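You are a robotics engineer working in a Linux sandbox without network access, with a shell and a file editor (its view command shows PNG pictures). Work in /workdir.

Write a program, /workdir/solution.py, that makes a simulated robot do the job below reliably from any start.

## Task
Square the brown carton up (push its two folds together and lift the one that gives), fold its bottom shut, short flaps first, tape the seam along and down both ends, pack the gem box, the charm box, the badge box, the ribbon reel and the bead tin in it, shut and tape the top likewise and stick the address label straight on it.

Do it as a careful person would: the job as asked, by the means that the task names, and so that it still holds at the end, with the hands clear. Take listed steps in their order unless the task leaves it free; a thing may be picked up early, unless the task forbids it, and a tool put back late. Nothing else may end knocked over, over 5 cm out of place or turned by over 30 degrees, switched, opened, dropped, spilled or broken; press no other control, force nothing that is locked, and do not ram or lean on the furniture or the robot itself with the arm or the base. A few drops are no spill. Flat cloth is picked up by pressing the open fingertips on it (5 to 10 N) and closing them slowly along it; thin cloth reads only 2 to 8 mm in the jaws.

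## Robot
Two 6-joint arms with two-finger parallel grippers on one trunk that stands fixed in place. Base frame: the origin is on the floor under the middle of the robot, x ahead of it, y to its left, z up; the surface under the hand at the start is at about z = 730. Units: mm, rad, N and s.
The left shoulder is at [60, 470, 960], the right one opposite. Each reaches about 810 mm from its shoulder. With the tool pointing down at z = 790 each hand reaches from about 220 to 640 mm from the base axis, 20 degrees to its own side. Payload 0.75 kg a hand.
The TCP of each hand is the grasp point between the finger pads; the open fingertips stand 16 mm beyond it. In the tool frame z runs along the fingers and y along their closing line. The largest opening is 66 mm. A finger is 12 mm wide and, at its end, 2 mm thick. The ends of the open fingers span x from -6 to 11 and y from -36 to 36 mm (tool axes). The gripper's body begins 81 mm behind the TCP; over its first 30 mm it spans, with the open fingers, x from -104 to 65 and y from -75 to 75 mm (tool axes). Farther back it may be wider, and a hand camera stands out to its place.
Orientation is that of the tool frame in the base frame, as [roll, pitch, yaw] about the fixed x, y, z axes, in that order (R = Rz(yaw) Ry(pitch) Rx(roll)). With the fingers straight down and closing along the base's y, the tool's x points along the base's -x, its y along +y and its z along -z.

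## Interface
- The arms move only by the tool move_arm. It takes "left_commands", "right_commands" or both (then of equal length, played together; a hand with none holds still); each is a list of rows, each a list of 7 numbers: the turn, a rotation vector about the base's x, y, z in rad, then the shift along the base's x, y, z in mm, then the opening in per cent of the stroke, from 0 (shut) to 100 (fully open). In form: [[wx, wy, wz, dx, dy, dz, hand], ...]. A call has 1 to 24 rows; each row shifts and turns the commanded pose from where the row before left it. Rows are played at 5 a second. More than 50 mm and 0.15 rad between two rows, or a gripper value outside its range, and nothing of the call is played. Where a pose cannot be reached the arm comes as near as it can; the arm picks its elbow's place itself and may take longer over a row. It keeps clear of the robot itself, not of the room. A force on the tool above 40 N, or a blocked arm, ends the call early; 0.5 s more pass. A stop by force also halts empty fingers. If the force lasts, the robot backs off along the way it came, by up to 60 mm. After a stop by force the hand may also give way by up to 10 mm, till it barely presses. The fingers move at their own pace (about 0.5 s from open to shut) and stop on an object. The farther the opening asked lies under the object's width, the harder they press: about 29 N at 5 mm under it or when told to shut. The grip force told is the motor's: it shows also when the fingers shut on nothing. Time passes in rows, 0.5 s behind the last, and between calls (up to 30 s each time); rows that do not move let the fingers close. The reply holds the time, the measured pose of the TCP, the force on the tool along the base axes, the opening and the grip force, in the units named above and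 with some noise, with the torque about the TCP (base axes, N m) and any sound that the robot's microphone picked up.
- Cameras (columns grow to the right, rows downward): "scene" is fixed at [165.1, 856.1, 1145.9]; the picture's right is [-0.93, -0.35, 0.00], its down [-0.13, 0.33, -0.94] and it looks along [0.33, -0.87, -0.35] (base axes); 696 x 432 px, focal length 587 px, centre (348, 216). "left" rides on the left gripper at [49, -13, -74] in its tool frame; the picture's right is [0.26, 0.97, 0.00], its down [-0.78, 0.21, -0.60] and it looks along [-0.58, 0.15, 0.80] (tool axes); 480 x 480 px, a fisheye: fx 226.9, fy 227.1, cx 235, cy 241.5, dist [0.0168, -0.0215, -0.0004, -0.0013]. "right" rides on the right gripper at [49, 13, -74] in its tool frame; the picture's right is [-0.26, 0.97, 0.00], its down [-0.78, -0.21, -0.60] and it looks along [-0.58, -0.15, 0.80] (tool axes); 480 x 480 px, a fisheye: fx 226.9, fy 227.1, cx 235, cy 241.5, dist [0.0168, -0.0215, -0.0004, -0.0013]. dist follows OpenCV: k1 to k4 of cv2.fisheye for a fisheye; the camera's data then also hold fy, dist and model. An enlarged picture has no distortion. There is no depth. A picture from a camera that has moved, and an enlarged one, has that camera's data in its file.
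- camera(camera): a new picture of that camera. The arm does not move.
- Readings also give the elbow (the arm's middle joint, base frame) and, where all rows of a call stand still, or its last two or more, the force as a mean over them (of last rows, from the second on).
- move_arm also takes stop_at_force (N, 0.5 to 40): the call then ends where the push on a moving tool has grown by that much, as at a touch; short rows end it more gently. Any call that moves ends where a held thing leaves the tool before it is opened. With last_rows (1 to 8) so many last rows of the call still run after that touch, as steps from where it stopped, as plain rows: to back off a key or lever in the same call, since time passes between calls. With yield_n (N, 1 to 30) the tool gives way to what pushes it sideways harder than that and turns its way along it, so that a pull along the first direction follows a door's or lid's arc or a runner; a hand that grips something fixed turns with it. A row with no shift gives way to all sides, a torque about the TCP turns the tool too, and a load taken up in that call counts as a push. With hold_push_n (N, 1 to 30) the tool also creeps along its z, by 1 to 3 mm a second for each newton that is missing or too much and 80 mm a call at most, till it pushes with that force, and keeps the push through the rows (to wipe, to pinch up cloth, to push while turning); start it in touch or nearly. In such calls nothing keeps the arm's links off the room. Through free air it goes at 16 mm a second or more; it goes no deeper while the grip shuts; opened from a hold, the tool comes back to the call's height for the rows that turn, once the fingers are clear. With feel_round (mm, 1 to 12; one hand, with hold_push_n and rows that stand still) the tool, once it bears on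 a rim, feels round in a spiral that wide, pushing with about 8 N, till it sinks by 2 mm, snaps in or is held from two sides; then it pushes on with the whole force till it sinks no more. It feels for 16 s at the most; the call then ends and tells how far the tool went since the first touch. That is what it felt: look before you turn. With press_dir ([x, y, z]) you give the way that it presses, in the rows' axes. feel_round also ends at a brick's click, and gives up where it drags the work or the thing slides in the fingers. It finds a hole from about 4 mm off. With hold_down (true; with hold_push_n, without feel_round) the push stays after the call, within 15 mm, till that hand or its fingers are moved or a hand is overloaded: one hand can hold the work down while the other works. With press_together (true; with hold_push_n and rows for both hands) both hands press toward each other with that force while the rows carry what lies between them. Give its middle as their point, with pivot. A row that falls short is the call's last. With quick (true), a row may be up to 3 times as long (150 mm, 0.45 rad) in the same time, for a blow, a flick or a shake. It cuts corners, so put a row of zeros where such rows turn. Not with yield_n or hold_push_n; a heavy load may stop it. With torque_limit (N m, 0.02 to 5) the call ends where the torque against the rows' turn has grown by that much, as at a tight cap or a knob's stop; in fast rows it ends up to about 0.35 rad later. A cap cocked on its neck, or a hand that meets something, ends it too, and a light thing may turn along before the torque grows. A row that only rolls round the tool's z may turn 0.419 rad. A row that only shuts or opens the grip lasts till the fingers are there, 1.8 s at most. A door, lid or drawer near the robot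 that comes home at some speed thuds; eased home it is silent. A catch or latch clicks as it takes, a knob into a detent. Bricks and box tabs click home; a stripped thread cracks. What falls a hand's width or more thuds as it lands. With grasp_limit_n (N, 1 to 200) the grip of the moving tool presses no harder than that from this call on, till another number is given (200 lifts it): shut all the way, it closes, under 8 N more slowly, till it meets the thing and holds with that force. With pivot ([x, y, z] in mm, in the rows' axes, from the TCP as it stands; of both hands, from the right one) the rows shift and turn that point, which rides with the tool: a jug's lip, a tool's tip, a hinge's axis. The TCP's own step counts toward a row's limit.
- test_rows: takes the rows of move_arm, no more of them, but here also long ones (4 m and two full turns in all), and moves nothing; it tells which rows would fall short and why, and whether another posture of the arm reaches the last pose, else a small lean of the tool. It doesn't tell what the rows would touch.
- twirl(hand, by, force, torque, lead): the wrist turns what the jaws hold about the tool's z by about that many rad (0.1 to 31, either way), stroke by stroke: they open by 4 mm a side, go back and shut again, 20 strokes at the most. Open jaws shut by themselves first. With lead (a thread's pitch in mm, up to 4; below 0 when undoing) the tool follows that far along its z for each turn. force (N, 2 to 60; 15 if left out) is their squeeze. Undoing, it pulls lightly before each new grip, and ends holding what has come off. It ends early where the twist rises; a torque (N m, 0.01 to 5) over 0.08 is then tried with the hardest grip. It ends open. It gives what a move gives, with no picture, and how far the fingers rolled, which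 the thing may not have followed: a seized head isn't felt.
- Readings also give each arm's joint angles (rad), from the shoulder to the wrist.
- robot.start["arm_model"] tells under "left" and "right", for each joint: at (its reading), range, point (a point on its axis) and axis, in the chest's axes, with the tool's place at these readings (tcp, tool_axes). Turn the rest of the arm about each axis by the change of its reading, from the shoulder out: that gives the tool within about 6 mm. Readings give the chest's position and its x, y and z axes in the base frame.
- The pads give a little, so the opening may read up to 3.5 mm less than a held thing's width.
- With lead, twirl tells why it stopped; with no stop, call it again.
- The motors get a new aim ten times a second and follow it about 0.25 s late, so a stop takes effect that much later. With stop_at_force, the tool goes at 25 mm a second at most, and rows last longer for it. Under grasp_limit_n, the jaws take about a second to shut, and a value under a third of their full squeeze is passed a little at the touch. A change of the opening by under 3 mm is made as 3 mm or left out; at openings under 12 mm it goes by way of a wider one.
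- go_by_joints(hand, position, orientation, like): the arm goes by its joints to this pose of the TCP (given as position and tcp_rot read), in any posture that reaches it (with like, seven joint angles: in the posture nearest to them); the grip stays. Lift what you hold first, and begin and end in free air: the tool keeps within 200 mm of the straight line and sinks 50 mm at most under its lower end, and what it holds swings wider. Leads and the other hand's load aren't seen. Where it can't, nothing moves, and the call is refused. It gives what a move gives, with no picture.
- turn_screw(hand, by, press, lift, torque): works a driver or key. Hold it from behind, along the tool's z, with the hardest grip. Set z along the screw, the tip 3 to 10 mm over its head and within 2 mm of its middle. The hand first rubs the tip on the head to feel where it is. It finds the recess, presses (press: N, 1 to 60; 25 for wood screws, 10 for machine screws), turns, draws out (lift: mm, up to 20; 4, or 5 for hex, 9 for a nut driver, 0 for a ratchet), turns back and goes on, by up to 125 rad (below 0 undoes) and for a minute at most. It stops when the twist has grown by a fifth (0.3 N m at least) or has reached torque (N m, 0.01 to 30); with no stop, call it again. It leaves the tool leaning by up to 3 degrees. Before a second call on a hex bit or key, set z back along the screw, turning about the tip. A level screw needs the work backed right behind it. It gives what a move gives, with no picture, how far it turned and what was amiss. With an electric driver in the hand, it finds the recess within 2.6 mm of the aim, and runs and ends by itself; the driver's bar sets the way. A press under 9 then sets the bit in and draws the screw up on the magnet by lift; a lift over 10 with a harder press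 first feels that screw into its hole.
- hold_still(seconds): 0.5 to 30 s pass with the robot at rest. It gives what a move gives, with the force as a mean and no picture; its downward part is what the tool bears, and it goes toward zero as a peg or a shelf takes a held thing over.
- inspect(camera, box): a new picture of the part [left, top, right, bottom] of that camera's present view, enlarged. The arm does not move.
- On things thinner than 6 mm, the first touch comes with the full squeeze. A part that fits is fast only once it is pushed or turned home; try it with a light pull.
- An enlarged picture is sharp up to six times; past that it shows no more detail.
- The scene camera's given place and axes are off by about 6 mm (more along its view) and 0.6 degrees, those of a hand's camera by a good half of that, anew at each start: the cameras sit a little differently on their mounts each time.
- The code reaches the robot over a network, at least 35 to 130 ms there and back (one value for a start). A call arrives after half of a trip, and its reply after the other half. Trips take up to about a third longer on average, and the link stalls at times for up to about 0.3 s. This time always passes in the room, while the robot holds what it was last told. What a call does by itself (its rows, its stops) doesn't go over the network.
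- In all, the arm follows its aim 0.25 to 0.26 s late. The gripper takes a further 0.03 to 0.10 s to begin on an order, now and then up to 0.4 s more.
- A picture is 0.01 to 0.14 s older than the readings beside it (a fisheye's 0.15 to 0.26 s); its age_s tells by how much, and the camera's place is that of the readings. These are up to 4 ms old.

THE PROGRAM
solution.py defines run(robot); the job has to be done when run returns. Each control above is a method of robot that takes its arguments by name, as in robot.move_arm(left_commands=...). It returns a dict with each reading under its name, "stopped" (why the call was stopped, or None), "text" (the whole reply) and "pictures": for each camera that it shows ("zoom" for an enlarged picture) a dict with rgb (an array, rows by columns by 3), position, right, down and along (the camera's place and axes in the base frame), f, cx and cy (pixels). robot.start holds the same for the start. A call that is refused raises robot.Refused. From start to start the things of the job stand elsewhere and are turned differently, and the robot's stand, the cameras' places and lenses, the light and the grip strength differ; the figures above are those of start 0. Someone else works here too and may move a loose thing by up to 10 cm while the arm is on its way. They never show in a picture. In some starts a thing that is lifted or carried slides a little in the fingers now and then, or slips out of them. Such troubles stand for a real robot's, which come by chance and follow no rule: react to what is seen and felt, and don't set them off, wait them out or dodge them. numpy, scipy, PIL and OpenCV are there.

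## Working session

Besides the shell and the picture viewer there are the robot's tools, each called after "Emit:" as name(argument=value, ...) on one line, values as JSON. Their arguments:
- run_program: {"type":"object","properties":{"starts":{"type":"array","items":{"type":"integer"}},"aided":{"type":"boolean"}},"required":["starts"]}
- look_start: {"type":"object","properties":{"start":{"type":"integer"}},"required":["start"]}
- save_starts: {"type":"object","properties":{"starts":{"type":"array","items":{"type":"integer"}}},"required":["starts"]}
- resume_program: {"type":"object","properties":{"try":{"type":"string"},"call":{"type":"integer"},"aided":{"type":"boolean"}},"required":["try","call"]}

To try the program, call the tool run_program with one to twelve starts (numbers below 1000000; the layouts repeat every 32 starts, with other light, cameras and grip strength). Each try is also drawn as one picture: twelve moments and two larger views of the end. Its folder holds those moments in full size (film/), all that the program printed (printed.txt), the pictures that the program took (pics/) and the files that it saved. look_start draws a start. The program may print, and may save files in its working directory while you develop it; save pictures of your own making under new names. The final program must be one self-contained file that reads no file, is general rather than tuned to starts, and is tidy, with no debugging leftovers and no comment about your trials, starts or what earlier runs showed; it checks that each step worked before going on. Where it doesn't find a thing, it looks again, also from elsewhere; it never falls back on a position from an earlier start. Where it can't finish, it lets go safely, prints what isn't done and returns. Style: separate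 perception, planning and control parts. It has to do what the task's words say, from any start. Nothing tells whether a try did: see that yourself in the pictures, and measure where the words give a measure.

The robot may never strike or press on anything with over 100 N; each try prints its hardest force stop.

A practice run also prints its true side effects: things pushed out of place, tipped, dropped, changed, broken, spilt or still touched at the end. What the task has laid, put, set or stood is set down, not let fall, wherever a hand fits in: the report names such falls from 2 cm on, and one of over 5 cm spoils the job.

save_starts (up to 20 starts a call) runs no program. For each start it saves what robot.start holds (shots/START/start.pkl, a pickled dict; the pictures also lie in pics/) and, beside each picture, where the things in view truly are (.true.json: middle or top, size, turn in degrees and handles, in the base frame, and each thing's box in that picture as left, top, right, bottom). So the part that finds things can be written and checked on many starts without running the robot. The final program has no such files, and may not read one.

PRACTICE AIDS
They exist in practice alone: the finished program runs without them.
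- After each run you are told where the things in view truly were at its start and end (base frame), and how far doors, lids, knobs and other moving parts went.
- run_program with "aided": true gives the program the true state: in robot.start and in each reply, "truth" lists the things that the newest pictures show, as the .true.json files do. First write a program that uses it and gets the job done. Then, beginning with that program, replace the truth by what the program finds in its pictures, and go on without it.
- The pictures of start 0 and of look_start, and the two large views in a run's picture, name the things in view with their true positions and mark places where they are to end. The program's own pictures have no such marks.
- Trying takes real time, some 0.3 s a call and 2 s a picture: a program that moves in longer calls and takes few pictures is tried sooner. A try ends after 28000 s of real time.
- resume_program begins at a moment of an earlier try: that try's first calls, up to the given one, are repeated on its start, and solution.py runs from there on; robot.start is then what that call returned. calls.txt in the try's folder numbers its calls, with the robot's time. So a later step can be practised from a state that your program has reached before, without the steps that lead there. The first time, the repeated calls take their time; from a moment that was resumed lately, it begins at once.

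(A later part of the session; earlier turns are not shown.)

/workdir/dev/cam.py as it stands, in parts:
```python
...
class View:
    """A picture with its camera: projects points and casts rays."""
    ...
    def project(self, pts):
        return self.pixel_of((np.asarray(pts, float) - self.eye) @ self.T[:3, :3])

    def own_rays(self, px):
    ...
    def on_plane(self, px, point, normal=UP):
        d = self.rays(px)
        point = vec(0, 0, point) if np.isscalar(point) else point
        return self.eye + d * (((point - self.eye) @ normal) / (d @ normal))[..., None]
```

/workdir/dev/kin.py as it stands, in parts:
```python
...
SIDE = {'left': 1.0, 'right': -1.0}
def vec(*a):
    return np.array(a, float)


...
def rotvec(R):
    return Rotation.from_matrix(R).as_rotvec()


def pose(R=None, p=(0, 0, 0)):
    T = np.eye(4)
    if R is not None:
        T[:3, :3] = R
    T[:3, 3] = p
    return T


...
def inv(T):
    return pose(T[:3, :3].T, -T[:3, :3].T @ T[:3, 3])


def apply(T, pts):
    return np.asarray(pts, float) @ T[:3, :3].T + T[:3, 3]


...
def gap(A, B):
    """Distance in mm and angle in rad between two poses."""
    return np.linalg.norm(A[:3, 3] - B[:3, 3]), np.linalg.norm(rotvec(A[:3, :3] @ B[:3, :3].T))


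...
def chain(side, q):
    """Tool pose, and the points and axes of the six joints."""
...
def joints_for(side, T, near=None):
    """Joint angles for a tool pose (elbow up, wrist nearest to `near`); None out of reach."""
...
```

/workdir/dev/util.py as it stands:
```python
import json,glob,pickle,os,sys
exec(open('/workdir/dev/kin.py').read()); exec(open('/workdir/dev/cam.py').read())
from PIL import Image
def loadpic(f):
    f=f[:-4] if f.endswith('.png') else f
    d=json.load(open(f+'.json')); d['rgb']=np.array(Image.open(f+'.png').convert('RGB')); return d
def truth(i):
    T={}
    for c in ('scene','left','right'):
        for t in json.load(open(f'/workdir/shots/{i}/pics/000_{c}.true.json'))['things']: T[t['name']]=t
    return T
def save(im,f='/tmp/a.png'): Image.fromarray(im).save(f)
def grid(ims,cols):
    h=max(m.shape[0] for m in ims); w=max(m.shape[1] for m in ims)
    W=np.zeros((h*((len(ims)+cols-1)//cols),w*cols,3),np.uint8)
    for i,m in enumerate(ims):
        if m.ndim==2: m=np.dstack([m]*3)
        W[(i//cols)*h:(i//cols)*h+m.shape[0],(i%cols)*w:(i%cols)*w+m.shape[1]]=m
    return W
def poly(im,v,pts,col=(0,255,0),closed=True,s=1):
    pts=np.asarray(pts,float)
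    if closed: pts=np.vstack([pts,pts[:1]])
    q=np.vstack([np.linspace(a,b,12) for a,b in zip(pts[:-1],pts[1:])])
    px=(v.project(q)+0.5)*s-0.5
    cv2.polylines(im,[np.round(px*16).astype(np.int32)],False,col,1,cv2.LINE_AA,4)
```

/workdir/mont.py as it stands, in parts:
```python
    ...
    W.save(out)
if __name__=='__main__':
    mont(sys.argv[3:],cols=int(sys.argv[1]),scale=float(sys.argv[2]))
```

Emit:
run_program(starts=[0,1,3])

```text
start 0: the program ran to its end; ended at 80 s after 72 calls; force stops 0; side effects: none; picture: runs/006_start0/film.png
truly, at the start (base frame, mm): brown carton middle [394.0, 4.0, 732.0], turned -70.0 degrees; gem box middle [522.0, 226.0, 744.0], turned -125.0 degrees; brown carton inside top [357.0, -10.0, 808.0], turned -70.0 degrees; charm box middle [405.0, 206.0, 745.0], turned -165.0 degrees; badge box middle [530.0, 390.0, 742.0], turned 77.0 degrees; ribbon reel middle [418.0, 303.0, 744.0], turned 28.0 degrees; bead tin middle [630.0, 352.0, 743.0], turned -41.0 degrees; address label middle [528.0, -499.0, 805.0], turned -85.0 degrees; brown carton back bottom flap middle [366.0, -166.0, 741.0], turned to 0.0 degrees (shut 90.0, open 0.0); brown carton front bottom flap middle [315.0, -25.0, 732.0], turned to 0.0 degrees (shut 90.0, open 0.0); brown carton left bottom flap middle [307.0, 10.0, 738.0], turned to 0.0 degrees (shut 90.0, open 0.0); brown carton back wall middle [445.0, -138.0, 741.0], turned to 178.0 degrees (shut 90.0, open 0.0); brown carton left wall middle [383.0, 37.0, 738.0], turned to 2.0 degrees (shut 90.0, open 0.0); brown carton back top flap middle [524.0, -110.0, 741.0], turned to 0.0 degrees (shut 90.0, open 0.0); brown carton front top flap middle [473.0, 32.0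, 732.0], turned to 0.0 degrees (shut 90.0, open 0.0); brown carton left top flap middle [458.0, 63.0, 738.0], turned to 0.0 degrees (shut 90.0, open 0.0)
truly, at the end (base frame, mm): brown carton middle [394.0, 4.0, 732.0], turned -70.0 degrees; gem box middle [522.0, 226.0, 744.0], turned -125.0 degrees; brown carton inside top [357.0, -10.0, 808.0], turned -70.0 degrees; charm box middle [405.0, 206.0, 745.0], turned -165.0 degrees; badge box middle [530.0, 390.0, 742.0], turned 77.0 degrees; ribbon reel middle [418.0, 303.0, 744.0], turned 28.0 degrees; bead tin middle [630.0, 352.0, 743.0], turned -41.0 degrees; address label middle [528.0, -499.0, 805.0], turned -85.0 degrees; brown carton back wall middle [445.0, -138.0, 741.0], turned to 178.0 degrees (shut 90.0, open 0.0); brown carton back bottom flap middle [366.0, -166.0, 741.0], turned to 0.0 degrees (shut 90.0, open 0.0); brown carton front bottom flap middle [315.0, -25.0, 732.0], turned to 0.0 degrees (shut 90.0, open 0.0); brown carton back top flap middle [524.0, -110.0, 741.0], turned to 0.0 degrees (shut 90.0, open 0.0); brown carton left wall middle [383.0, 37.0, 738.0], turned to 2.0 degrees (shut 90.0, open 0.0); brown carton left bottom flap middle [307.0, 10.0, 738.0], turned to 0.0 degrees (shut 90.0, open 0.0); brown carton front top flap middle [473.0, 32.0, 732.0], turned to 0.0 degrees (shut 90.0, open 0.0); brown carton left top flap middle [458.0, 63.0, 738.0], turned to 0.0 degrees (shut 90.0, open 0.0)
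truly, parts that move: brown carton back bottom flap turns from 90 (shut) to 0 (open) degrees: 0 at the start, 0 to 0 on the way, 0 at the end; brown carton front bottom flap turns from 90 (shut) to 0 (open) degrees: 0 at the start, 0 to 0 on the way, 0 at the end; brown carton left bottom flap turns from 90 (shut) to 0 (open) degrees: 0 at the start, 0 to 0 on the way, 0 at the end; brown carton back wall turns from 90 (shut) to 0 (open) degrees: 178 at the start, 178 to 178 on the way, 178 at the end; brown carton left wall turns from 90 (shut) to 0 (open) degrees: 2 at the start, 2 to 2 on the way, 2 at the end; brown carton back top flap turns from 90 (shut) to 0 (open) degrees: 0 at the start, 0 to 0 on the way, 0 at the end; brown carton front top flap turns from 90 (shut) to 0 (open) degrees: 0 at the start, 0 to 0 on the way, 0 at the end; brown carton left top flap turns from 90 (shut) to 0 (open) degrees: 0 at the start, 0 to 0 on the way, 0 at the end

start 1: the program ran to its end; ended at 84 s after 72 calls; force stops 0; side effects: none; picture: runs/006_start1/film.png
truly, at the start (base frame, mm): brown carton middle [460.0, 80.0, 732.0], turned -90.0 degrees; gem box middle [380.0, 421.0, 744.0], turned -55.0 degrees; brown carton inside top [420.0, 80.0, 808.0], turned -90.0 degrees; charm box middle [486.0, 463.0, 745.0], turned 130.0 degrees; badge box middle [359.0, 238.0, 742.0], turned -20.0 degrees; ribbon reel middle [455.0, 284.0, 744.0], turned 162.0 degrees; bead tin middle [622.0, 427.0, 743.0], turned 68.0 degrees; address label middle [515.0, -440.0, 805.0], turned -90.0 degrees; brown carton back bottom flap middle [376.0, -70.0, 741.0], turned to 0.0 degrees (shut 90.0, open 0.0); brown carton back wall middle [460.0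, -70.0, 741.0], turned to 178.0 degrees (shut 90.0, open 0.0); brown carton front bottom flap middle [376.0, 80.0, 732.0], turned to 0.0 degrees (shut 90.0, open 0.0); brown carton left bottom flap middle [380.0, 115.0, 738.0], turned to 0.0 degrees (shut 90.0, open 0.0); brown carton left wall middle [460.0, 115.0, 738.0], turned to 2.0 degrees (shut 90.0, open 0.0); brown carton back top flap middle [544.0, -70.0, 741.0], turned to 0.0 degrees (shut 90.0, open 0.0); brown carton front top flap middle [544.0, 80.0, 732.0], turned to 0.0 degrees (shut 90.0, open 0.0); brown carton left top flap middle [540.0, 115.0, 738.0], turned to 0.0 degrees (shut 90.0, open 0.0)
truly, at the end (base frame, mm): brown carton middle [460.0, 80.0, 732.0], turned -90.0 degrees; gem box middle [380.0, 421.0, 744.0], turned -55.0 degrees; brown carton inside top [420.0, 80.0, 808.0], turned -90.0 degrees; charm box middle [486.0, 463.0, 745.0], turned 130.0 degrees; badge box middle [359.0, 238.0, 742.0], turned -20.0 degrees; ribbon reel middle [455.0, 284.0, 744.0], turned 162.0 degrees; bead tin middle [622.0, 427.0, 743.0], turned 68.0 degrees; address label middle [515.0, -440.0, 805.0], turned -90.0 degrees; brown carton back bottom flap middle [376.0, -70.0, 741.0], turned to 0.0 degrees (shut 90.0, open 0.0); brown carton back wall middle [460.0, -70.0, 741.0], turned to 178.0 degrees (shut 90.0, open 0.0); brown carton back top flap middle [544.0, -70.0, 741.0], turned to 0.0 degrees (shut 90.0, open 0.0); red tape gun middle [499.0, -281.0, 759.0], turned 2.0 degrees; brown carton front bottom flap middle [376.0, 80.0, 732.0], turned to 0.0 degrees (shut 90.0, open 0.0); brown carton left bottom flap middle [380.0, 115.0, 738.0], turned to 0.0 degrees (shut 90.0, open 0.0);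 brown carton left wall middle [460.0, 115.0, 738.0], turned to 2.0 degrees (shut 90.0, open 0.0); brown carton front top flap middle [544.0, 80.0, 732.0], turned to 0.0 degrees (shut 90.0, open 0.0)
truly, parts that move: brown carton back bottom flap turns from 90 (shut) to 0 (open) degrees: 0 at the start, 0 to 0 on the way, 0 at the end; brown carton back wall turns from 90 (shut) to 0 (open) degrees: 178 at the start, 178 to 178 on the way, 178 at the end; brown carton front bottom flap turns from 90 (shut) to 0 (open) degrees: 0 at the start, 0 to 0 on the way, 0 at the end; brown carton left bottom flap turns from 90 (shut) to 0 (open) degrees: 0 at the start, 0 to 0 on the way, 0 at the end; brown carton left wall turns from 90 (shut) to 0 (open) degrees: 2 at the start, 2 to 2 on the way, 2 at the end; brown carton back top flap turns from 90 (shut) to 0 (open) degrees: 0 at the start, 0 to 0 on the way, 0 at the end; brown carton front top flap turns from 90 (shut) to 0 (open) degrees: 0 at the start, 0 to 0 on the way, 0 at the end; brown carton left top flap turns from 90 (shut) to 0 (open) degrees: 0 at the start, 0 to 0 on the way, 0 at the end

start 3: the program ran to its end; ended at 81 s after 72 calls; force stops 0; side effects: none; picture: runs/006_start3/film.png
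truly, at the start (base frame, mm): brown carton middle [384.0, 59.0, 732.0], turned -96.0 degrees; gem box middle [659.0, 331.0, 744.0], turned 94.0 degrees; brown carton inside top [345.0, 63.0, 808.0], turned -96.0 degrees; charm box middle [564.0, 140.0, 745.0], turned -97.0 degrees; badge box middle [390.0, 361.0, 742.0], turned 51.0 degrees; ribbon reel middle [526.0, 383.0, 744.0], turned -166.0 degrees; bead tin middle [419.0, 257.0, 743.0], turned -93.0 degrees; address label middle [586.0, -508.0, 805.0], turned -66.0 degrees; brown carton back wall middle [369.0, -91.0, 741.0], turned to 178.0 degrees (shut 90.0, open 0.0); brown carton back bottom flap middle [285.0, -82.0, 741.0], turned to 0.0 degrees (shut 90.0, open 0.0); brown carton front bottom flap middle [301.0, 67.0, 732.0], turned to 0.0 degrees (shut 90.0, open 0.0); brown carton back top flap middle [452.0, -99.0, 741.0], turned to 0.0 degrees (shut 90.0, open 0.0); brown carton left wall middle [388.0, 93.0, 738.0], turned to 2.0 degrees (shut 90.0, open 0.0); brown carton left bottom flap middle [308.0, 102.0, 738.0], turned to 0.0 degrees (shut 90.0, open 0.0); brown carton front top flap middle [468.0, 50.0, 732.0], turned to 0.0 degrees (shut 90.0, open 0.0); brown carton left top flap middle [467.0, 85.0, 738.0], turned to 0.0 degrees (shut 90.0, open 0.0)
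truly, at the end (base frame, mm): gem box middle [659.0, 331.0, 744.0], turned 94.0 degrees; brown carton inside top [345.0, 63.0, 808.0], turned -96.0 degrees; charm box middle [564.0, 140.0, 745.0], turned -97.0 degrees; badge box middle [390.0, 361.0, 742.0], turned 51.0 degrees; ribbon reel middle [526.0, 383.0, 744.0], turned -166.0 degrees; bead tin middle [419.0, 257.0, 743.0], turned -93.0 degrees; address label middle [586.0, -508.0, 805.0], turned -66.0 degrees; brown carton back wall middle [369.0, -91.0, 741.0], turned to 178.0 degrees (shut 90.0, open 0.0); brown carton back top flap middle [452.0, -99.0, 741.0], turned to 0.0 degrees (shut 90.0, open 0.0); brown carton back bottom flap middle [285.0, -82.0, 741.0], turned to 0.0 degrees (shut 90.0, open 0.0); brown carton front top flap middle [468.0, 50.0, 732.0], turned to 0.0 degrees (shut 90.0, open 0.0); brown carton left wall middle [388.0, 93.0, 738.0], turned to 2.0 degrees (shut 90.0, open 0.0); brown carton front bottom flap middle [301.0, 67.0, 732.0], turned to 0.0 degrees (shut 90.0, open 0.0); brown carton left top flap middle [467.0, 85.0, 738.0], turned to 0.0 degrees (shut 90.0, open 0.0); red tape gun middle [449.0, -331.0, 759.0], turned 2.0 degrees; brown carton left bottom flap middle [308.0, 102.0, 738.0], turned to 0.0 degrees (shut 90.0, open 0.0)
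truly, parts that move: brown carton back wall turns from 90 (shut) to 0 (open) degrees: 178 at the start, 178 to 178 on the way, 178 at the end; brown carton back bottom flap turns from 90 (shut) to 0 (open) degrees: 0 at the start, 0 to 0 on the way, 0 at the end; brown carton front bottom flap turns from 90 (shut) to 0 (open) degrees: 0 at the start, 0 to 0 on the way, 0 at the end; brown carton back top flap turns from 90 (shut) to 0 (open) degrees: 0 at the start, 0 to 0 on the way, 0 at the end; brown carton left wall turns from 90 (shut) to 0 (open) degrees: 2 at the start, 2 to 2 on the way, 2 at the end; brown carton left bottom flap turns from 90 (shut) to 0 (open) degrees: 0 at the start, 0 to 0 on the way, 0 at the end; brown carton front top flap turns from 90 (shut) to 0 (open) degrees: 0 at the start, 0 to 0 on the way, 0 at the end; brown carton left top flap turns from 90 (shut) to 0 (open) degrees: 0 at the start, 0 to 0 on the way, 0 at the end
```

```bash
ls /workdir/runs
```

```text
003_start2
004_start0
005_start0
006_start0
006_start1
006_start3
```

```bash
cd /workdir/dev; cat >> util.py <<'E'
def readlog(d):
    L=[]
    with open(f'/workdir/runs/{d}/log.pkl','rb') as f:
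        while True:
            try: L.append(pickle.load(f))
            except EOFError: break
    return L
def rpose(r,s): return pose(Rotation.from_euler('xyz',r[s+'_tcp_rot']).as_matrix(),r[s+'_position'])
def rq(r,s): return np.delete(r[s+'_joint angles'],2)
def torques(s,r):
    T,pts,ax=chain(s,rq(r,s)); F=np.array(r[s+'_force']); M=np.array(r[s+'_torque'])
    return np.array([a@(np.cross((T[:3,3]-p)/1000,F)+M) for p,a in zip(pts,ax)])
np.set_printoptions(precision=3,suppress=True,linewidth=200)
E
cat > t2.py <<'E'
from util import *
for d in ('006_start0','006_start1','006_start3'):
  L=readlog(d)
  for s in SIDE:
    cmd=rpose(L[0][3],s); rows=[]
    for n,name,kw,r in L[1:]:
        if name=='move_arm':
            for w in kw[s+'_commands']:
                prev=cmd
                cmd=pose(Rotation.from_rotvec(w[:3]).as_matrix()@cmd[:3,:3],cmd[:3,3]+w[3:6])
            last=joints_for(s,cmd)-joints_for(s,prev)
        if name=='hold_still':
            rows.append(np.r_[joints_for(s,rpose(r,s))-joints_for(s,cmd),torques(s,r),last])
    A=np.array(rows)
    out=[]
    for j in range(6):
        k=np.polyfit(A[:,j],A[:,6+j],1); res=A[:,6+j]-np.polyval(k,A[:,j])
        sg=np.sign(A[:,12+j]); f=np.polyfit(sg,A[:,j],1)
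        out.append('K%5.1f r%.2f d%5.1f o%5.1f s%.1f'%(k[0],res.std(),f[0]*1e3,f[1]*1e3,1e3*(A[:,j]-np.polyval(f,sg)).std()))
    print(d[-1],s[0],' | '.join(out))
print(np.c_[A[:,:6]*1000,A[:,12:]*100].round(0))
E
python3 t2.py
```

```text
0 l K-27.3 r0.54 d -0.4 o  2.1 s7.4 | K -4.8 r0.68 d -8.8 o  9.6 s7.6 | K146.0 r2.08 d -7.0 o -4.1 s9.1 | K -0.4 r0.27 d -6.7 o -4.3 s16.5 | K  0.9 r1.67 d -2.2 o  6.7 s13.1 | K  0.4 r0.11 d  0.2 o  4.6 s18.4
0 r K  3.7 r0.49 d -4.8 o -1.9 s7.9 | K  3.0 r0.62 d -6.4 o -8.7 s9.9 | K115.7 r2.38 d -8.1 o  2.4 s11.6 | K  2.9 r0.26 d-10.6 o  3.6 s21.6 | K-18.9 r1.90 d -1.8 o 14.8 s15.9 | K -2.9 r0.11 d  9.6 o  0.1 s18.8
1 l K-22.1 r0.58 d -1.4 o  1.3 s6.2 | K 11.9 r0.59 d -8.2 o 11.2 s6.3 | K143.8 r2.07 d -4.3 o -0.6 s7.4 | K  4.0 r0.27 d -6.0 o -5.7 s14.2 | K 22.6 r1.58 d -1.0 o  4.2 s10.0 | K  0.5 r0.14 d -0.8 o  1.5 s14.0
1 r K -0.4 r0.54 d -3.1 o -3.1 s8.6 | K  6.0 r0.64 d -5.1 o-11.8 s10.7 | K 81.9 r2.59 d -6.9 o -0.8 s14.1 | K  1.4 r0.25 d-11.7 o  4.3 s23.1 | K-12.7 r1.92 d  0.5 o 19.6 s16.0 | K -1.5 r0.09 d 12.7 o -2.4 s22.4
3 l K -5.6 r0.52 d -3.0 o  1.6 s6.5 | K 13.5 r0.54 d -8.8 o 11.2 s6.8 | K137.2 r1.88 d -5.5 o  1.5 s7.9 | K  3.9 r0.28 d -5.6 o -4.5 s12.1 | K  3.8 r1.55 d -0.3 o  1.4 s9.7 | K -0.9 r0.10 d -0.6 o  3.6 s11.6
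3 r K  2.2 r0.41 d -5.3 o -0.2 s9.9 | K 10.3 r0.62 d -4.3 o -7.1 s13.7 | K 48.2 r2.76 d -5.4 o -8.3 s16.0 | K  1.4 r0.24 d-12.5 o  3.5 s24.6 | K -0.9 r1.93 d  2.0 o 22.4 s16.6 | K -2.9 r0.09 d 14.5 o  1.1 s21.0
[[  0.  -4.  -8.  13.  11.  -4.  -4.  -7.  11.  -3.  -3.  -6.]
 [-11. -12.   5.  11.  11.  -2.   0.   3.  -6.   1.   2.  -1.]
 [ -8.  35. -51.  23.  48.  -1.  -2.  -1.   2.  -5.   4. -15.]
 [ -2. -17.  19.   5.  -6.  -4.   3.   2.  -2.  -3.  -2.  10.]
 [  5.  -5.   5.   1.   4.   1.  -1.  -1.   2.  -0.  -0.  -0.]
 [ 16. -24.   4. -60.   9.  60.  -0.   1.   2.   3. -10.   6.]
 [ 12. -21.   4.  -3.   6.  -7.  -0.   2.  -0.  -8.   8.  -4.]
 [ 18. -16. -12. -36.  33.  35.   2.  -6.  10.   4. -13.   6.]
 [ -8. -21.   7.  31.  30. -25.  -2.   2.  -3.  -1.   0. -14.]
 [-12.   8. -22.  26.  53. -14.   5.   3.  -5.   3.  -1.  -8.]
 [ 13. -27.   5.  -0.  16.  -2.  -5.   1.  -1.   0.   3.   7.]
 [ -8. -12.   2.  25.  19. -10.   3.   5.  -7.  -2.   2. -10.]
 [ -6. -12. -36.  69.  45. -74.  -2. -10.  11.  -5.  -7.  -9.]
 [-18.   0. -11.  17.  47.  -9.   1.  12. -16.  10.   8.  -3.]
 [ 14. -15.  -8.  -6.  22.   3.  -1.  -2.   2.  -2.   0.  12.]
 [-12.   7. -27.  27.  33.  -4.   1.   8. -15.  -1.   8. -10.]
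 [  2.  -1.  -5.  -8.  14.  -1.   1.  -2.   3.  -0.  -1.   8.]
 [ 12.  -5. -11. -21.  13.  18.  -2.   2.  -3.   4.   1.   3.]]
```

```bash
cd /workdir/dev; cat > t2.py <<'E'
from util import *
for d in ('006_start3',):
  L=readlog(d)
  for s in SIDE:
    cmd=rpose(L[0][3],s); rows=[]
    for n,name,kw,r in L[1:]:
        if name=='move_arm':
            for w in kw[s+'_commands']:
                prev=cmd
                cmd=pose(Rotation.from_rotvec(w[:3]).as_matrix()@cmd[:3,:3],cmd[:3,3]+w[3:6])
            nr=len(kw[s+'_commands']); r0=r
        if name=='hold_still':
            M=rpose(r,s)
            print(nr,(M[:3,3]-cmd[:3,3]).round(1),np.degrees(rotvec(M[:3,:3]@cmd[:3,:3].T)).round(1),np.round(gap(M,rpose(r0,s)),3),r[s+'_force'],r[s+'_torque'])
print(L[1][3]['text'])
E
python3 t2.py
```

```text
7 [ 1.6  4.3 -4.4] [0.3 0.1 0.7] [2.054 0.004] [-7.4, 8.8, -3.2] [0.02, -0.05, 0.07]
14 [-4.4 -3.4 -3.6] [ 0.9  0.7 -0.5] [0.374 0.005] [-6.9, 0.9, -1.9] [-0.08, 0.15, -0.09]
8 [-2.7  1.7 -4.6] [1.5 0.2 0.1] [0.735 0.   ] [-6.5, 6.5, -1.4] [0.11, 0.07, -0.01]
18 [-3.3 -1.6  0.5] [-0.7  1.2  0.2] [0.424 0.005] [-7.5, -0.6, -1.3] [0.02, -0.1, 0.19]
19 [-1.8  2.2 -2.2] [ 1.   0.5 -0.1] [1.034 0.001] [-2.6, 2.7, -3.5] [-0.08, -0.07, -0.05]
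9 [-2.6 -1.1 -2.1] [0.1 0.2 0.2] [2.796 0.012] [-4.2, 0.1, 0.8] [-0.1, 0.21, 0.09]
10 [-0.9  3.2 -3.4] [ 1.7  0.3 -0.1] [0.412 0.002] [-7.5, 8.4, -1.0] [-0.01, -0.12, -0.15]
8 [  1.5   2.  -10.1] [2.2 0.8 0.5] [0.671 0.003] [8.7, -8.4, -1.2] [0.13, 0.03, 0.07]
15 [ 2.7  2.2 -6.2] [ 1.4 -0.   0.8] [1.269 0.006] [-5.1, 5.5, -1.6] [0.07, -0.09, 0.08]
11 [-2.1 -0.3 -4.5] [0.6 0.2 0.5] [0.648 0.002] [7.7, -6.6, -1.6] [-0.06, -0.09, 0.18]
21 [ 0.3 -1.9 -3.4] [-0.5  1.1 -0.2] [0.374 0.005] [6.4, -4.7, -2.1] [-0.13, -0.03, 0.2]
13 [-1.5 -2.2 -2.1] [ 0.1 -0.  -0.4] [2.245 0.013] [-2.2, 0.5, 0.7] [0.11, 0.06, -0.13]
9 [  2.7   2.4 -12.5] [ 1.4  0.8 -0. ] [0.806 0.002] [2.8, -1.0, -4.2] [0.06, -0.03, -0.1]
8 [ 1.9  0.6 -9.6] [0.3 1.  0.4] [1.068 0.005] [8.1, -8.0, 0.2] [0.0, 0.14, 0.12]
20 [-0.  -1.5 -0.3] [ 0.4 -0.5 -0.4] [0.469 0.002] [-0.8, -0.9, 1.5] [0.07, -0.16, -0.12]
15 [ 2.8 -0.3 -4.7] [-0.3  1.4  0.8] [0.949 0.01 ] [7.3, -2.7, -0.1] [-0.15, -0.14, 0.06]
21 [-0.1  2.2 -3.1] [ 0.8  1.  -0.4] [0.3   0.006] [-8.5, 6.2, -1.5] [-0.16, 0.01, -0.11]
14 [-1.7 -0.4 -4.1] [-0.   0.5  0.3] [0.49  0.005] [-9.2, 3.7, -3.9] [-0.02, -0.15, 0.11]
7 [-1.6  2.   3.3] [ 0.5  0.5 -0.2] [1.01  0.002] [6.2, 7.1, -0.5] [-0.01, 0.08, -0.21]
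14 [-0.3 -4.7  4.2] [ 0.3  0.6 -0.6] [0.616 0.002] [-8.4, -9.6, -3.4] [0.02, -0.14, -0.09]
8 [2.5 3.2 1.9] [ 0.2  2.2 -0.7] [0.5   0.003] [9.1, 7.0, 0.5] [0.09, -0.09, -0.14]
18 [-1.9 -3.   2.6] [0.3 0.1 0.1] [0.883 0.005] [-6.0, -9.3, -2.8] [-0.08, 0.12, 0.14]
19 [-3.1 -0.2  0.6] [-0.1  0.2  0.2] [0.332 0.   ] [6.2, 8.8, 0.1] [-0.07, 0.07, -0.05]
9 [-4.5  0.2  7.8] [-0.8 -0.8 -0.1] [0.374 0.003] [2.8, 2.6, 2.2] [-0.09, 0.08, 0.1]
10 [-3.4  2.4  7.6] [ 0.3 -0.4  0.9] [1.086 0.003] [-8.5, -3.9, -1.0] [0.16, -0.12, -0.08]
8 [-1.6 -1.8  7.4] [-1.5 -0.6  0.1] [0.728 0.003] [7.1, 3.0, -0.2] [-0.12, 0.0, 0.17]
15 [-7.5  0.9  6.6] [1.4 1.2 0.1] [0.412 0.001] [-9.3, -0.7, -0.3] [0.09, -0.11, -0.16]
11 [-2.1 -2.3  2.1] [-0.7  2.3  0.4] [1.175 0.001] [-5.8, -8.0, -1.7] [0.07, 0.01, -0.12]
21 [-6.3  2.8  6.7] [ 0.1 -0.4  0.9] [0.332 0.002] [-6.5, -2.1, -3.9] [0.05, -0.08, 0.12]
13 [-4.4 -2.1  4.7] [ 0.7  1.4 -0.3] [1.446 0.01 ] [-9.1, -8.8, -1.9] [0.15, -0.01, -0.14]
9 [-4.1  1.6  7.7] [ 0.4  2.3 -0.2] [0.49  0.003] [4.6, 5.9, 1.1] [0.08, 0.08, -0.23]
8 [-0.1 -7.7  4.1] [-0.8  2.1 -0.4] [1.158 0.003] [-7.0, -8.1, -0.8] [-0.05, -0.11, -0.06]
20 [-3.2  1.8  6.9] [-0.2 -0.2  0.7] [0.458 0.002] [6.0, 5.0, -0.7] [0.14, -0.04, 0.12]
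15 [-0.4 -2.   4.3] [ 0.5  1.6 -0.5] [1.158 0.002] [-13.3, -13.4, -3.9] [0.12, -0.05, -0.07]
21 [-0.1 -1.3  2.2] [-0.6 -0.1  0.2] [0.583 0.   ] [7.5, 8.5, -0.1] [-0.03, 0.16, 0.12]
14 [-2.6  0.7  3.7] [-1.2 -0.6  0.3] [1.149 0.005] [-6.1, -3.6, 0.1] [-0.13, 0.01, 0.06]
t: 2.0
left_position: [385.6, 95.8, 1008.5]
left_tcp_rot: [-2.988, 0.133, 2.653]
left_force: [-8.6, 8.6, -2.8]
left_torque: [0.18, 0.02, 0.12]
left_width: 66.1
left_finger_force: 0.0
left_joint angles: [0.813, 0.36, 0.0, 1.264, 0.106, 1.344, 0.298]
left_elbow: [171.0, 352.8, 1220.2]
right_position: [297.2, -256.1, 934.0]
right_tcp_rot: [-2.969, -0.068, -2.852]
right_force: [6.0, 6.5, -0.3]
right_torque: [0.01, 0.08, -0.21]
right_width: 66.1
right_finger_force: 0.1
right_joint angles: [0.806, 0.052, 0.0, 1.953, -0.122, 1.285, 0.553]
right_elbow: [111.8, -416.1, 1257.0]
left joints allow a turn about the tool's z of: [3.316, -2.618]
right joints allow a turn about the tool's z of: [2.443, -3.491]
chest position: [-0.0, 0.1, 960.0]
chest axes: [[1.0, 0.0, 0.0], [0.0, 1.0, 0.0], [0.0, 0.0, 1.0]]
```

```bash
cd /workdir/dev; cat > sfm.py <<'E'
from util import *
from scipy.sparse import lil_matrix
import scipy.sparse as sp, scipy.sparse.linalg as spl
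def ortho(v,z,x0=150,x1=900,y0=-750,y1=750,res=1.0):
    X,Y=np.meshgrid(np.arange(x0,x1,res),np.arange(y0,y1,res),indexing='ij')
    px=v.project(np.dstack([X,Y,np.full_like(X,z)])).astype(np.float32)
    im=cv2.remap(v.rgb,px[...,0],px[...,1],cv2.INTER_CUBIC)
    return im,px
def feats(v):
    im,px=ortho(v,750,res=1.25)
    g=cv2.cvtColor(im,cv2.COLOR_RGB2GRAY)
    ok=(np.hypot(px[...,0]-235,px[...,1]-241)<225)
    dark=cv2.morphologyEx((cv2.GaussianBlur(im.max(2),(0,0),1)<62).astype(np.uint8),cv2.MORPH_OPEN,np.ones((7,7)))
    ok&=~(cv2.dilate(dark,np.ones((15,15)))>0)
    sift=cv2.SIFT_create(1500,contrastThreshold=0.015)
    kp=sift.detect(g,ok.astype(np.uint8))
    seen=set();k2=[]
    for k in kp:
        key=(round(k.pt[0]),round(k.pt[1]))
        if key in seen or k.size>25: continue
        seen.add(key);k.angle=0;k2.append(k)
    kp,de=sift.compute(g,k2)
    p=np.array([k.pt for k in kp],np.float32)-0.25
    uv=cv2.remap(px,p[None,:,0],p[None,:,1],cv2.INTER_LINEAR)[0]
    return p*1.25,uv,de
def tracks(views):
    F=[feats(v) for v in views]; par={}
    def find(a):
        while par.setdefault(a,a)!=a: a=par[a]
        return a
    for i in range(len(F)):
        for j in range(i):
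            a,b=F[i],F[j]
            D=np.sqrt(np.maximum((a[2]**2).sum(1)[:,None]+(b[2]**2).sum(1)[None]-2*a[2]@b[2].T,0))
            D[np.linalg.norm(a[0][:,None]-b[0][None],axis=2)>90]=1e3
            o=np.argsort(D,1)[:,:2]; r=np.arange(len(D))
            m=(D[r,o[:,0]]<0.7*D[r,o[:,1]])&(D[r,o[:,0]]<220)&(D.argmin(0)[o[:,0]]==r)
            ia,ib=r[m],o[m,0]
            if len(ia)<10: continue
            H,inl=cv2.findHomography(a[0][ia],b[0][ib],cv2.RANSAC,8.0)
            if H is None or inl.sum()<8: continue
            for x,y in zip(ia[inl[:,0]>0],ib[inl[:,0]>0]): par[find((i,x))]=find((j,y))
    G={}
    for a in list(par): G.setdefault(find(a),[]).append(a)
    obs=[]
    k=0
    for t in G.values():
        if len(t)<3 or len(set(i for i,_ in t))<len(t): continue
        for i,x in t: obs.append((i,k,*F[i][1][x]))
        k+=1
    return np.array(obs)
def ba(views,obs,iters=30):
    ci=obs[:,0].astype(int);pi=obs[:,1].astype(int);uv=obs[:,2:]
    nc=len(views);npnt=pi.max()+1
    X=np.zeros((npnt,3));
    for c,p,u in zip(ci,pi,uv): X[p]+=views[c].on_plane(u,750.)
    X/=np.bincount(pi)[:,None]
    R0=np.array([v.T[:3,:3] for v in views]);P0=np.array([v.eye for v in views])
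    C=np.zeros((nc,6));v0=views[0]
    rays=np.array([views[c].own_rays(u) for c,u in zip(ci,uv)])
    def res(C,X):
        R=Rotation.from_rotvec(C[:,:3]).as_matrix()@R0
        d=np.einsum('ni,nij->nj',X[pi]-(P0+C[:,3:])[ci],R[ci]); d/=np.linalg.norm(d,axis=1,keepdims=True)
        return (d-rays)*227
    for it in range(iters):
        r=res(C,X); e=np.linalg.norm(r,axis=1); sc=max(0.5,12*0.7**it); w=1/np.sqrt(1+(e/sc)**2)/0.3
        rows=[];cols=[];vals=[];n=len(r)
        for k in range(9):
            C2=C.copy();X2=X.copy();h=1e-5 if k<3 else 1e-3
            if k<6:C2[:,k]+=h
            else:X2[:,k-6]+=h
            J=(res(C2,X2)-r)/h*w[:,None]
            rows.append(np.arange(3*n));cols.append(np.repeat(ci*6+k if k<6 else nc*6+pi*3+k-6,3));vals.append(J.ravel())
        J=sp.csr_matrix((np.concatenate(vals),(np.concatenate(rows),np.concatenate(cols))))
        pw=np.r_[np.tile([1/0.1]*3+[1/15]*3,nc),np.tile([0,0,1/100],npnt)]**2
        x=np.r_[C.ravel(),(X-[0,0,750]).ravel()]
        H=(J.T@J+sp.diags(pw+1e-6)).tocsc(); g=J.T@(r*w[:,None]).ravel()+pw*x
        dx=-spl.spsolve(H,g); C+=dx[:nc*6].reshape(-1,6); X+=dx[nc*6:].reshape(-1,3)
    e=np.linalg.norm(res(C,X),axis=1)
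    R=Rotation.from_rotvec(C[:,:3]).as_matrix()@R0
    return [pose(a,b) for a,b in zip(R,P0+C[:,3:])],X,e
if __name__=='__main__':
  for d in sys.argv[1:]:
    L=readlog(d); views=[];meta=[]
    for n,name,kw,r in L:
        if name=='hold_still': st=r
        if name=='camera':
            s=kw['camera']; views.append(View(loadpic(f'/workdir/runs/{d}/pics/{n:03d}_{s}'))); meta.append((s,st))
    t=time.time();obs=tracks(views); print(len(obs),obs[:,1].max(),np.bincount(obs[:,0].astype(int)),time.time()-t)
    Ts,X,e=ba(views,obs); print('median',np.median(e),(e<1).mean(),time.time()-t)
    pickle.dump((meta,[v.T for v in views],Ts,X,obs,e),open(f'/tmp/sfm_{d}.pkl','wb'))
E
python3 sfm.py 006_start0 006_start1 006_start3
```

```text
Traceback (most recent call last):
  File "/workdir/dev/sfm.py", line 88, in <module>
    s=kw['camera']; views.append(View(loadpic(f'/workdir/runs/{d}/pics/{n:03d}_{s}'))); meta.append((s,st))
                                      ~~~~~~~^^^^^^^^^^^^^^^^^^^^^^^^^^^^^^^^^^^^^^^
  File "/workdir/dev/util.py", line 6, in loadpic
    d=json.load(open(f+'.json')); d['rgb']=np.array(Image.open(f+'.png').convert('RGB')); return d
                ~~~~^^^^^^^^^^^
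FileNotFoundError: [Errno 2] No such file or directory: '/workdir/runs/006_start0/pics/007_left.json'
```

```bash
cd /workdir/runs/006_start0; ls pics | tr '\n' ' ' | cut -c1-900; ls pics | wc -l; head -12 calls.txt
```

```text
000_left.json 000_left.png 000_right.json 000_right.png 000_scene.json 000_scene.png 003_left.json 003_left.png 004_right.json 004_right.png 008_left.json 008_left.png 009_right.json 009_right.png 012_left.json 012_left.png 013_right.json 013_right.png 017_left.json 017_left.png 018_right.json 018_right.png 022_left.json 022_left.png 023_right.json 023_right.png 026_left.json 026_left.png 027_right.json 027_right.png 031_left.json 031_left.png 032_right.json 032_right.png 035_left.json 035_left.png 036_right.json 036_right.png 040_left.json 040_left.png 041_right.json 041_right.png 045_left.json 045_left.png 046_right.json 046_right.png 050_left.json 050_left.png 051_right.json 051_right.png 054_left.json 054_left.png 055_right.json 055_right.png 059_left.json 059_left.png 060_right.json 060_right.png 063_left.json 063_left.png 064_right.json 064_right.png 068_left.json 068_left.png 069_
78
1 1.6 s move_arm
2 2.6 s hold_still
3 2.7 s camera
4 2.8 s camera
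5 6.1 s move_arm
6 7.2 s hold_still
7 7.3 s camera
8 7.3 s camera
9 9.5 s move_arm
10 10.7 s hold_still
11 10.7 s camera
12 10.8 s camera
```

```bash
cd /workdir/dev; cat >> util.py <<'E'
def picfiles(d):
    """call number -> picture file"""
    fs=sorted(f for f in glob.glob(f'/workdir/runs/{d}/pics/*.png') if not os.path.basename(f).startswith('000_'))
    fs.sort(key=lambda f:int(os.path.basename(f).split('_')[0]))
    ns=[n for n,name,kw,r in readlog(d) if name in('camera','inspect')]
    return dict(zip(ns,fs[-len(ns):] if len(fs)>len(ns) else fs))
E
sed -i "s|loadpic(f'/workdir/runs/{d}/pics/{n:03d}_{s}')|loadpic(PF[n])|; s|L=readlog(d); views|PF=picfiles(d); L=readlog(d); views|" sfm.py; python3 sfm.py 006_start0 006_start1 006_start3
cat > t3.py <<'E'
from util import *
for d in sys.argv[1:]:
    meta,T0,Ts,X,obs,e=pickle.load(open(f'/tmp/sfm_{d}.pkl','rb'))
    good=np.bincount(obs[e<1,0].astype(int),minlength=len(Ts))
    for side in SIDE:
        print(d,side)
        for (s,r),A,B,n in zip(meta,T0,Ts,good):
            if s!=side or n<15: continue
            H=rpose(r,s); Ht=B@inv(A)@H
            q=rq(r,s); dq=joints_for(s,Ht,q)-joints_for(s,H,q)
            print(n,np.degrees(q).round(),'tool rot',np.degrees(rotvec(H[:3,:3].T@Ht[:3,:3])).round(1),'dp',(Ht[:3,3]-H[:3,3]).round(),'dq',np.degrees(dq).round(1))
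E
python3 t3.py 006_start1
```

```text
2699 527.0 [191  14  76  66 143  43  41  52  56  23 113  72  95  35  81   8 158  23 149  41  85  26 121  75 149  44 181  17  99  44  87  50  57  25 124  35] 12.060309171676636
median 0.22184984878021777 0.8951463505001852 14.999380588531494
2091 438.0 [ 86   3 112  58 109  54  47  56 103  18  55  43  89   0  76   3  40  12  78  37  74  17 114  55  50  44 125   9 110  25 112  28  81  19 115  34] 11.800068140029907
median 0.21829031311835365 0.8833094213295074 13.854665040969849
2625 525.0 [ 64  56  68 168  65  91  43 123  53  41  53 169  63  24  60   3  69  30  65 112  57  47  79 184  65  77  96  43  63  67  55 124  49  41  73  85] 11.991201877593994
median 0.21150934873509739 0.8990476190476191 14.09652853012085
006_start1 left
75 [47. 21. 72.  6. 78. 17.] tool rot [ 3.8  2.1 -3.6] dp [-3. -4. -2.] dq [-1.2  0.7 -0.4  4.5  0.7  1.4]
104 [ 8.  8. 90.  1. 76. 81.] tool rot [ 0.3  3.6 -3.7] dp [ 5. -2.  4.] dq [-1.5  1.  -2.1  3.8  1.3  1.3]
94 [44.  8. 92.  2. 70. 91.] tool rot [-1.   4.  -4.1] dp [-5. -1. -1.] dq [-1.5  0.   0.4  4.5  0.6  1.1]
37 [  4.   3. 119.  29.  80. -94.] tool rot [-1.6 -3.7 -4.2] dp [ 8. -8. 11.] dq [-0.6 -0.8 -0.7  3.4 -0.   3.8]
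93 [ 21. -14. 127.  18.  66.  67.] tool rot [ 1.3  3.4 -4.9] dp [ 2. -1.  6.] dq [-2.6  0.1 -0.5  3.9  1.4  1. ]
52 [ 17.  -7. 114.  -5.  37.  38.] tool rot [ 1.1  1.2 -5.6] dp [5. 3. 3.] dq [-1.8  0.7 -1.6  4.3  1.   0.7]
84 [ 43.  22.  81. -17.  81. 121.] tool rot [-3.7  3.3 -2.9] dp [-5.  2. -7.] dq [-1.8  0.4  0.1  4.6  0.6  0.6]
69 [ 44.  21.  88.  -6.  67. 117.] tool rot [-2.9  3.4 -4.4] dp [-5.  4. -4.] dq [-1.8 -0.3  1.1  4.8  0.   0.8]
33 [45. 14. 94. 32. 65. 48.] tool rot [ 2.3  3.1 -5.1] dp [ 0. -1.  3.] dq [-1.5  0.2  0.6  4.5  0.4  1.6]
72 [ 30.  10. 105.  25.  75.  23.] tool rot [ 3.6  1.8 -4.4] dp [ 3. -3.  4.] dq [-1.7  0.4 -0.2  3.8  0.6  1.9]
63 [ 29.  -7. 133. -28.  44. -23.] tool rot [ 2.8  0.  -5.9] dp [-2.  5. -3.] dq [-2.2  0.3 -0.4  4.1  0.4  0.8]
104 [19. 25. 79. 11. 86. 21.] tool rot [ 3.8  1.8 -3.2] dp [ 4. -2.  3.] dq [-1.6  0.9 -1.3  3.9  0.9  1.6]
41 [42. 14. 82. 15. 85. 43.] tool rot [ 2.8  3.7 -3.2] dp [-3. -3.  2.] dq [-1.5  0.4 -0.2  4.5  0.9  1.3]
111 [ 45.   9.  93. -21.  74.  10.] tool rot [ 4.   1.9 -3.4] dp [-4. -0. -7.] dq [-1.6  0.6 -0.3  4.5  0.5  0.7]
92 [  6.  15. 102.  14.  73.  22.] tool rot [ 3.6  1.1 -4.4] dp [ 7. -0.  5.] dq [-1.9  0.5 -1.2  3.6  0.7  1.8]
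92 [ 25.  11.  91. -19. 110. -65.] tool rot [ 2.4 -3.2 -0.9] dp [-3. -4. -4.] dq [-1.2  0.3 -0.2  3.6  0.3  1.3]
77 [ 32.  16.  83. -26. 101.  88.] tool rot [-0.8  4.1 -1.1] dp [-5.  2. -5.] dq [-1.6 -0.2  0.4  3.6  0.   0.5]
98 [ 25.  13.  82.  13. 103.  -7.] tool rot [ 4.2 -0.2 -1.8] dp [ 1. -6.  3.] dq [-1.2  0.8 -1.   4.   0.7  1.7]
006_start1 right
53 [46. 22. 72.  2. 85. 21.] tool rot [2.  0.1 0.2] dp [-1. -2. -7.] dq [ 0.7  0.3  0.9 -1.8 -0.3  1.1]
47 [ 32.  21.  74.  -3. 113. -46.] tool rot [-0.1  2.3  0.9] dp [-5. -3. -6.] dq [ 0.6  0.1  1.7 -1.3 -0.1  1. ]
51 [55. 24. 68.  3. 78. 50.] tool rot [ 1.5 -1.1  0.1] dp [ 0. -1. -5.] dq [ 0.6  0.2  0.5 -2.  -0.3  1.1]
17 [47. 14. 96.  3. 75. 51.] tool rot [ 2.3 -0.6 -0.1] dp [-3.  0. -5.] dq [ 1.2  1.  -0.3 -1.9  0.7  1.5]
36 [ 38.  12. 108.  18.  29.  80.] tool rot [ 1.2 -0.2 -1.7] dp [ -6.  -4. -11.] dq [ 0.1  0.3  1.6 -0.1 -0.7 -1.7]
32 [ 51.   6. 100.  14.  56. -68.] tool rot [ 0.   1.4 -0.8] dp [-9. -3. -6.] dq [ 1.5 -0.9  2.1 -1.9 -1.   1.3]
16 [ 11. -12. 114.   2.  77.  48.] tool rot [ 3.9 -0.2  0.8] dp [-4. -5. -6.] dq [ 1.1  1.2 -0.1 -2.8  1.7  2.5]
52 [ 43.  25.  74. -10.  92. -12.] tool rot [1.1 1.5 0.3] dp [-1. -1. -6.] dq [ 0.5  0.7  0.3 -1.2  0.4  0.9]
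34 [ 42. -21. 135. -39.  58. -51.] tool rot [ 0.1  1.6 -1.2] dp [-10.  -2.  -5.] dq [ 2.6 -0.7  2.  -2.1  1.4  2.8]
23 [ 35.  -6. 119.  -3.  60.  60.] tool rot [ 1.9 -0.1 -0.3] dp [-2. -2. -4.] dq [ 0.6  0.7 -0.  -1.2  1.   0.9]
23 [ 47.  42.  46.  -2.  98. -17.] tool rot [0.9 1.1 0.5] dp [-0. -3. -6.] dq [ 0.3  0.2  1.  -1.1 -0.3  0.7]
18 [52. 16. 92. -6. 77. 72.] tool rot [ 1.1 -1.7 -0.3] dp [-3. -2. -6.] dq [ 1.   0.2  1.2 -2.  -0.7  1.4]
29 [37. 34. 63. 26. 94. 90.] tool rot [ 1.4 -1.5  0.7] dp [  1.  -6. -14.] dq [-0.   0.9  1.  -1.6 -0.3 -0.3]
```

```bash
cd /workdir/dev; cat > t4.py <<'E'
from util import *
def gtorque(s,q):
    T,pts,ax=chain(s,q)
    masses=[(0.8,(pts[1]+pts[2])/2+0.25*(pts[2]-pts[1]),2),(0.75,pts[2]+0.55*(pts[3]-pts[2]),3),(0.9,apply(T,(0,0,-130)),6)]
    tau=np.zeros(6)
    for m,c,n in masses:
        for j in range(n): tau[j]+=ax[j]@np.cross((c-pts[j])/1000,vec(0,0,-9.81*m))
    return tau
for d in sys.argv[1:]:
    meta,T0,Ts,X,obs,e=pickle.load(open(f'/tmp/sfm_{d}.pkl','rb'))
    good=np.bincount(obs[e<1,0].astype(int),minlength=len(Ts))
    D=[]
    for (s,r),A,B,n in zip(meta,T0,Ts,good):
        if n<22: continue
        H=rpose(r,s); q=joints_for(s,H,rq(r,s)); D.append((s,q,inv(H)@A,B,gtorque(s,q),n,torques(s,r)))
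    for mode in (0,1,2):
        def res(x,full=False):
            G=pose(Rotation.from_rotvec(x[:3]).as_matrix(),x[3:6]); out=[]
            for s,q,M,B,tg,n,tq in D:
                k=7+(12 if s=='right' else 0)
                qq=q+x[k:k+6]
                if mode>=1: qq=qq+x[31:37]*tg
                if mode>=2: qq=qq+x[37:43]*np.tanh(tg/0.1)
                C=chain(s,qq)[0]@M@pose(Rotation.from_rotvec(x[k+6:k+9]).as_matrix(),x[k+9:k+12])
                B2=B.copy(); B2[:3,3]=(B[:3,3]-[400,0,750])*(1+x[6])
                B2=G@B2; B2[:3,3]+=[400,0,750]
                # error as seen 300 mm below the camera
                dr=rotvec(B2[:3,:3]@C[:3,:3].T)
                out.append(np.r_[np.degrees(dr)/0.3,(B2[:3,3]-C[:3,3]+np.cross(dr,vec(450,C[1,3],750)-C[:3,3]))/1.0])
            out=np.array(out)
            if full: return out*[.3,.3,.3,1,1,1]
            pri=np.r_[x[7:13]/0.05,x[19:25]/0.05,x[13:16]/0.006,x[25:28]/0.006,x[16:19]/3,x[28:31]/3,x[31:]/0.03]
            return np.r_[out.ravel(),pri]
        o=least_squares(res,np.zeros(43),loss='soft_l1',x_scale=np.r_[[.01]*3,[1]*3,.01,([.01]*9+[1]*3)*2,[.01]*12]); x=o.x
        print(d,mode,'cost %.0f'%o.cost,'rms',res(x,True).std(0).round(2),'scale %.3f'%x[6])
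        print('   L',np.degrees(x[7:16]).round(1),x[16:19].round(1),' R',np.degrees(x[19:28]).round(1),x[28:31].round(1))
        if mode: print('   c',np.degrees(x[31:37]).round(2),'b',np.degrees(x[37:43]).round(2))
E
python3 t4.py 006_start0 006_start1 006_start3
```

```text
006_start0 0 cost 55 rms [0.23 0.35 0.1  0.85 0.9  1.39] scale 0.036
   L [-0.8 -0.5  0.1  1.1  0.5  0.7 -0.3 -0.1 -0.1] [0.5 0.2 3.2]  R [-0.1  0.1 -0.5  1.2 -1.2 -3.1 -0.  -0.1 -0.1] [-1.2  1.3  3.6]
006_start0 1 cost 54 rms [0.22 0.36 0.1  0.91 0.9  1.3 ] scale 0.036
   L [-0.8 -0.9  0.6  1.1  0.6  0.8 -0.3 -0.1 -0.1] [0.4 1.  2.2]  R [-0.  -0.4  0.1  1.2 -1.2 -3.1 -0.  -0.1 -0.1] [-1.   2.   2.9]
   c [ 0.    0.03 -0.13 -0.26 -0.17  0.  ] b [0. 0. 0. 0. 0. 0.]
006_start0 2 cost 54 rms [0.22 0.36 0.1  0.91 0.9  1.3 ] scale 0.036
   L [-0.8 -0.6  0.5  1.1  0.6  0.8 -0.3 -0.1 -0.1] [0.4 1.  2.2]  R [-0.  -0.1 -0.   1.2 -1.2 -3.1 -0.  -0.1 -0.1] [-1.   2.   2.9]
   c [-0.    0.04 -0.13 -0.2  -0.18  0.  ] b [-0.   -0.28  0.16 -0.01  0.    0.  ]
006_start1 0 cost 35 rms [0.23 0.21 0.18 0.58 0.57 0.83] scale -0.012
   L [-1.5  0.2  0.3  5.5 -0.8  1.8  0.   0.2  0.1] [-0.1 -0.2  5.3]  R [ 0.5  1.3 -0.6 -3.   1.2  0.1  0.   0.1  0. ] [ 2.3  4.9 -1.8]
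006_start1 1 cost 33 rms [0.22 0.21 0.18 0.55 0.56 0.78] scale -0.013
   L [-1.5 -0.1  0.1  5.5 -0.9  1.8  0.   0.2  0.1] [-0.4  0.3  4.5]  R [ 0.5  1.  -0.9 -2.9  1.2  0.1  0.   0.1  0. ] [ 2.5  5.4 -2.5]
   c [-0.    0.02  0.12 -0.27 -0.35  0.  ] b [0. 0. 0. 0. 0. 0.]
006_start1 2 cost 33 rms [0.21 0.21 0.18 0.52 0.57 0.78] scale -0.012
   L [-1.5 -0.3  0.2  5.5 -0.9  1.8  0.   0.2  0.1] [-0.3  0.3  4.5]  R [ 0.5  0.8 -0.8 -3.   1.2  0.1  0.   0.1  0. ] [ 2.5  5.4 -2.5]
   c [-0.    0.02  0.11 -0.08 -0.59 -0.  ] b [ 0.    0.18 -0.18 -0.04  0.06  0.  ]
006_start3 0 cost 35 rms [0.26 0.17 0.11 0.48 0.68 0.81] scale -0.010
   L [ 0.5  0.5 -0.1 -1.8 -0.3  0.9 -0.4  0.   0. ] [-0.9 -0.1 -1.2]  R [ 1.3  0.9 -0.6 -3.6 -0.7 -4.7  0.2  0.  -0.1] [ 1.   1.2 -2.6]
006_start3 1 cost 34 rms [0.24 0.18 0.11 0.45 0.65 0.81] scale -0.010
   L [ 0.5  0.8 -0.  -1.8 -0.3  0.9 -0.4  0.1  0. ] [-0.8  0.1 -1.5]  R [ 1.3  1.3 -0.6 -3.6 -0.7 -4.7  0.2  0.  -0. ] [ 0.9  1.5 -3. ]
   c [-0.   -0.03 -0.04 -0.16 -0.1   0.  ] b [0. 0. 0. 0. 0. 0.]
006_start3 2 cost 34 rms [0.24 0.18 0.11 0.44 0.66 0.81] scale -0.010
   L [ 0.5  0.4  0.1 -1.8 -0.3  0.9 -0.4  0.1  0. ] [-0.8  0.1 -1.5]  R [ 1.3  0.8 -0.4 -3.6 -0.7 -4.7  0.2  0.  -0. ] [ 0.9  1.4 -3. ]
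   c [ 0.   -0.02 -0.05  0.17 -0.25  0.  ] b [ 0.    0.44 -0.11 -0.07  0.04  0.  ]
```

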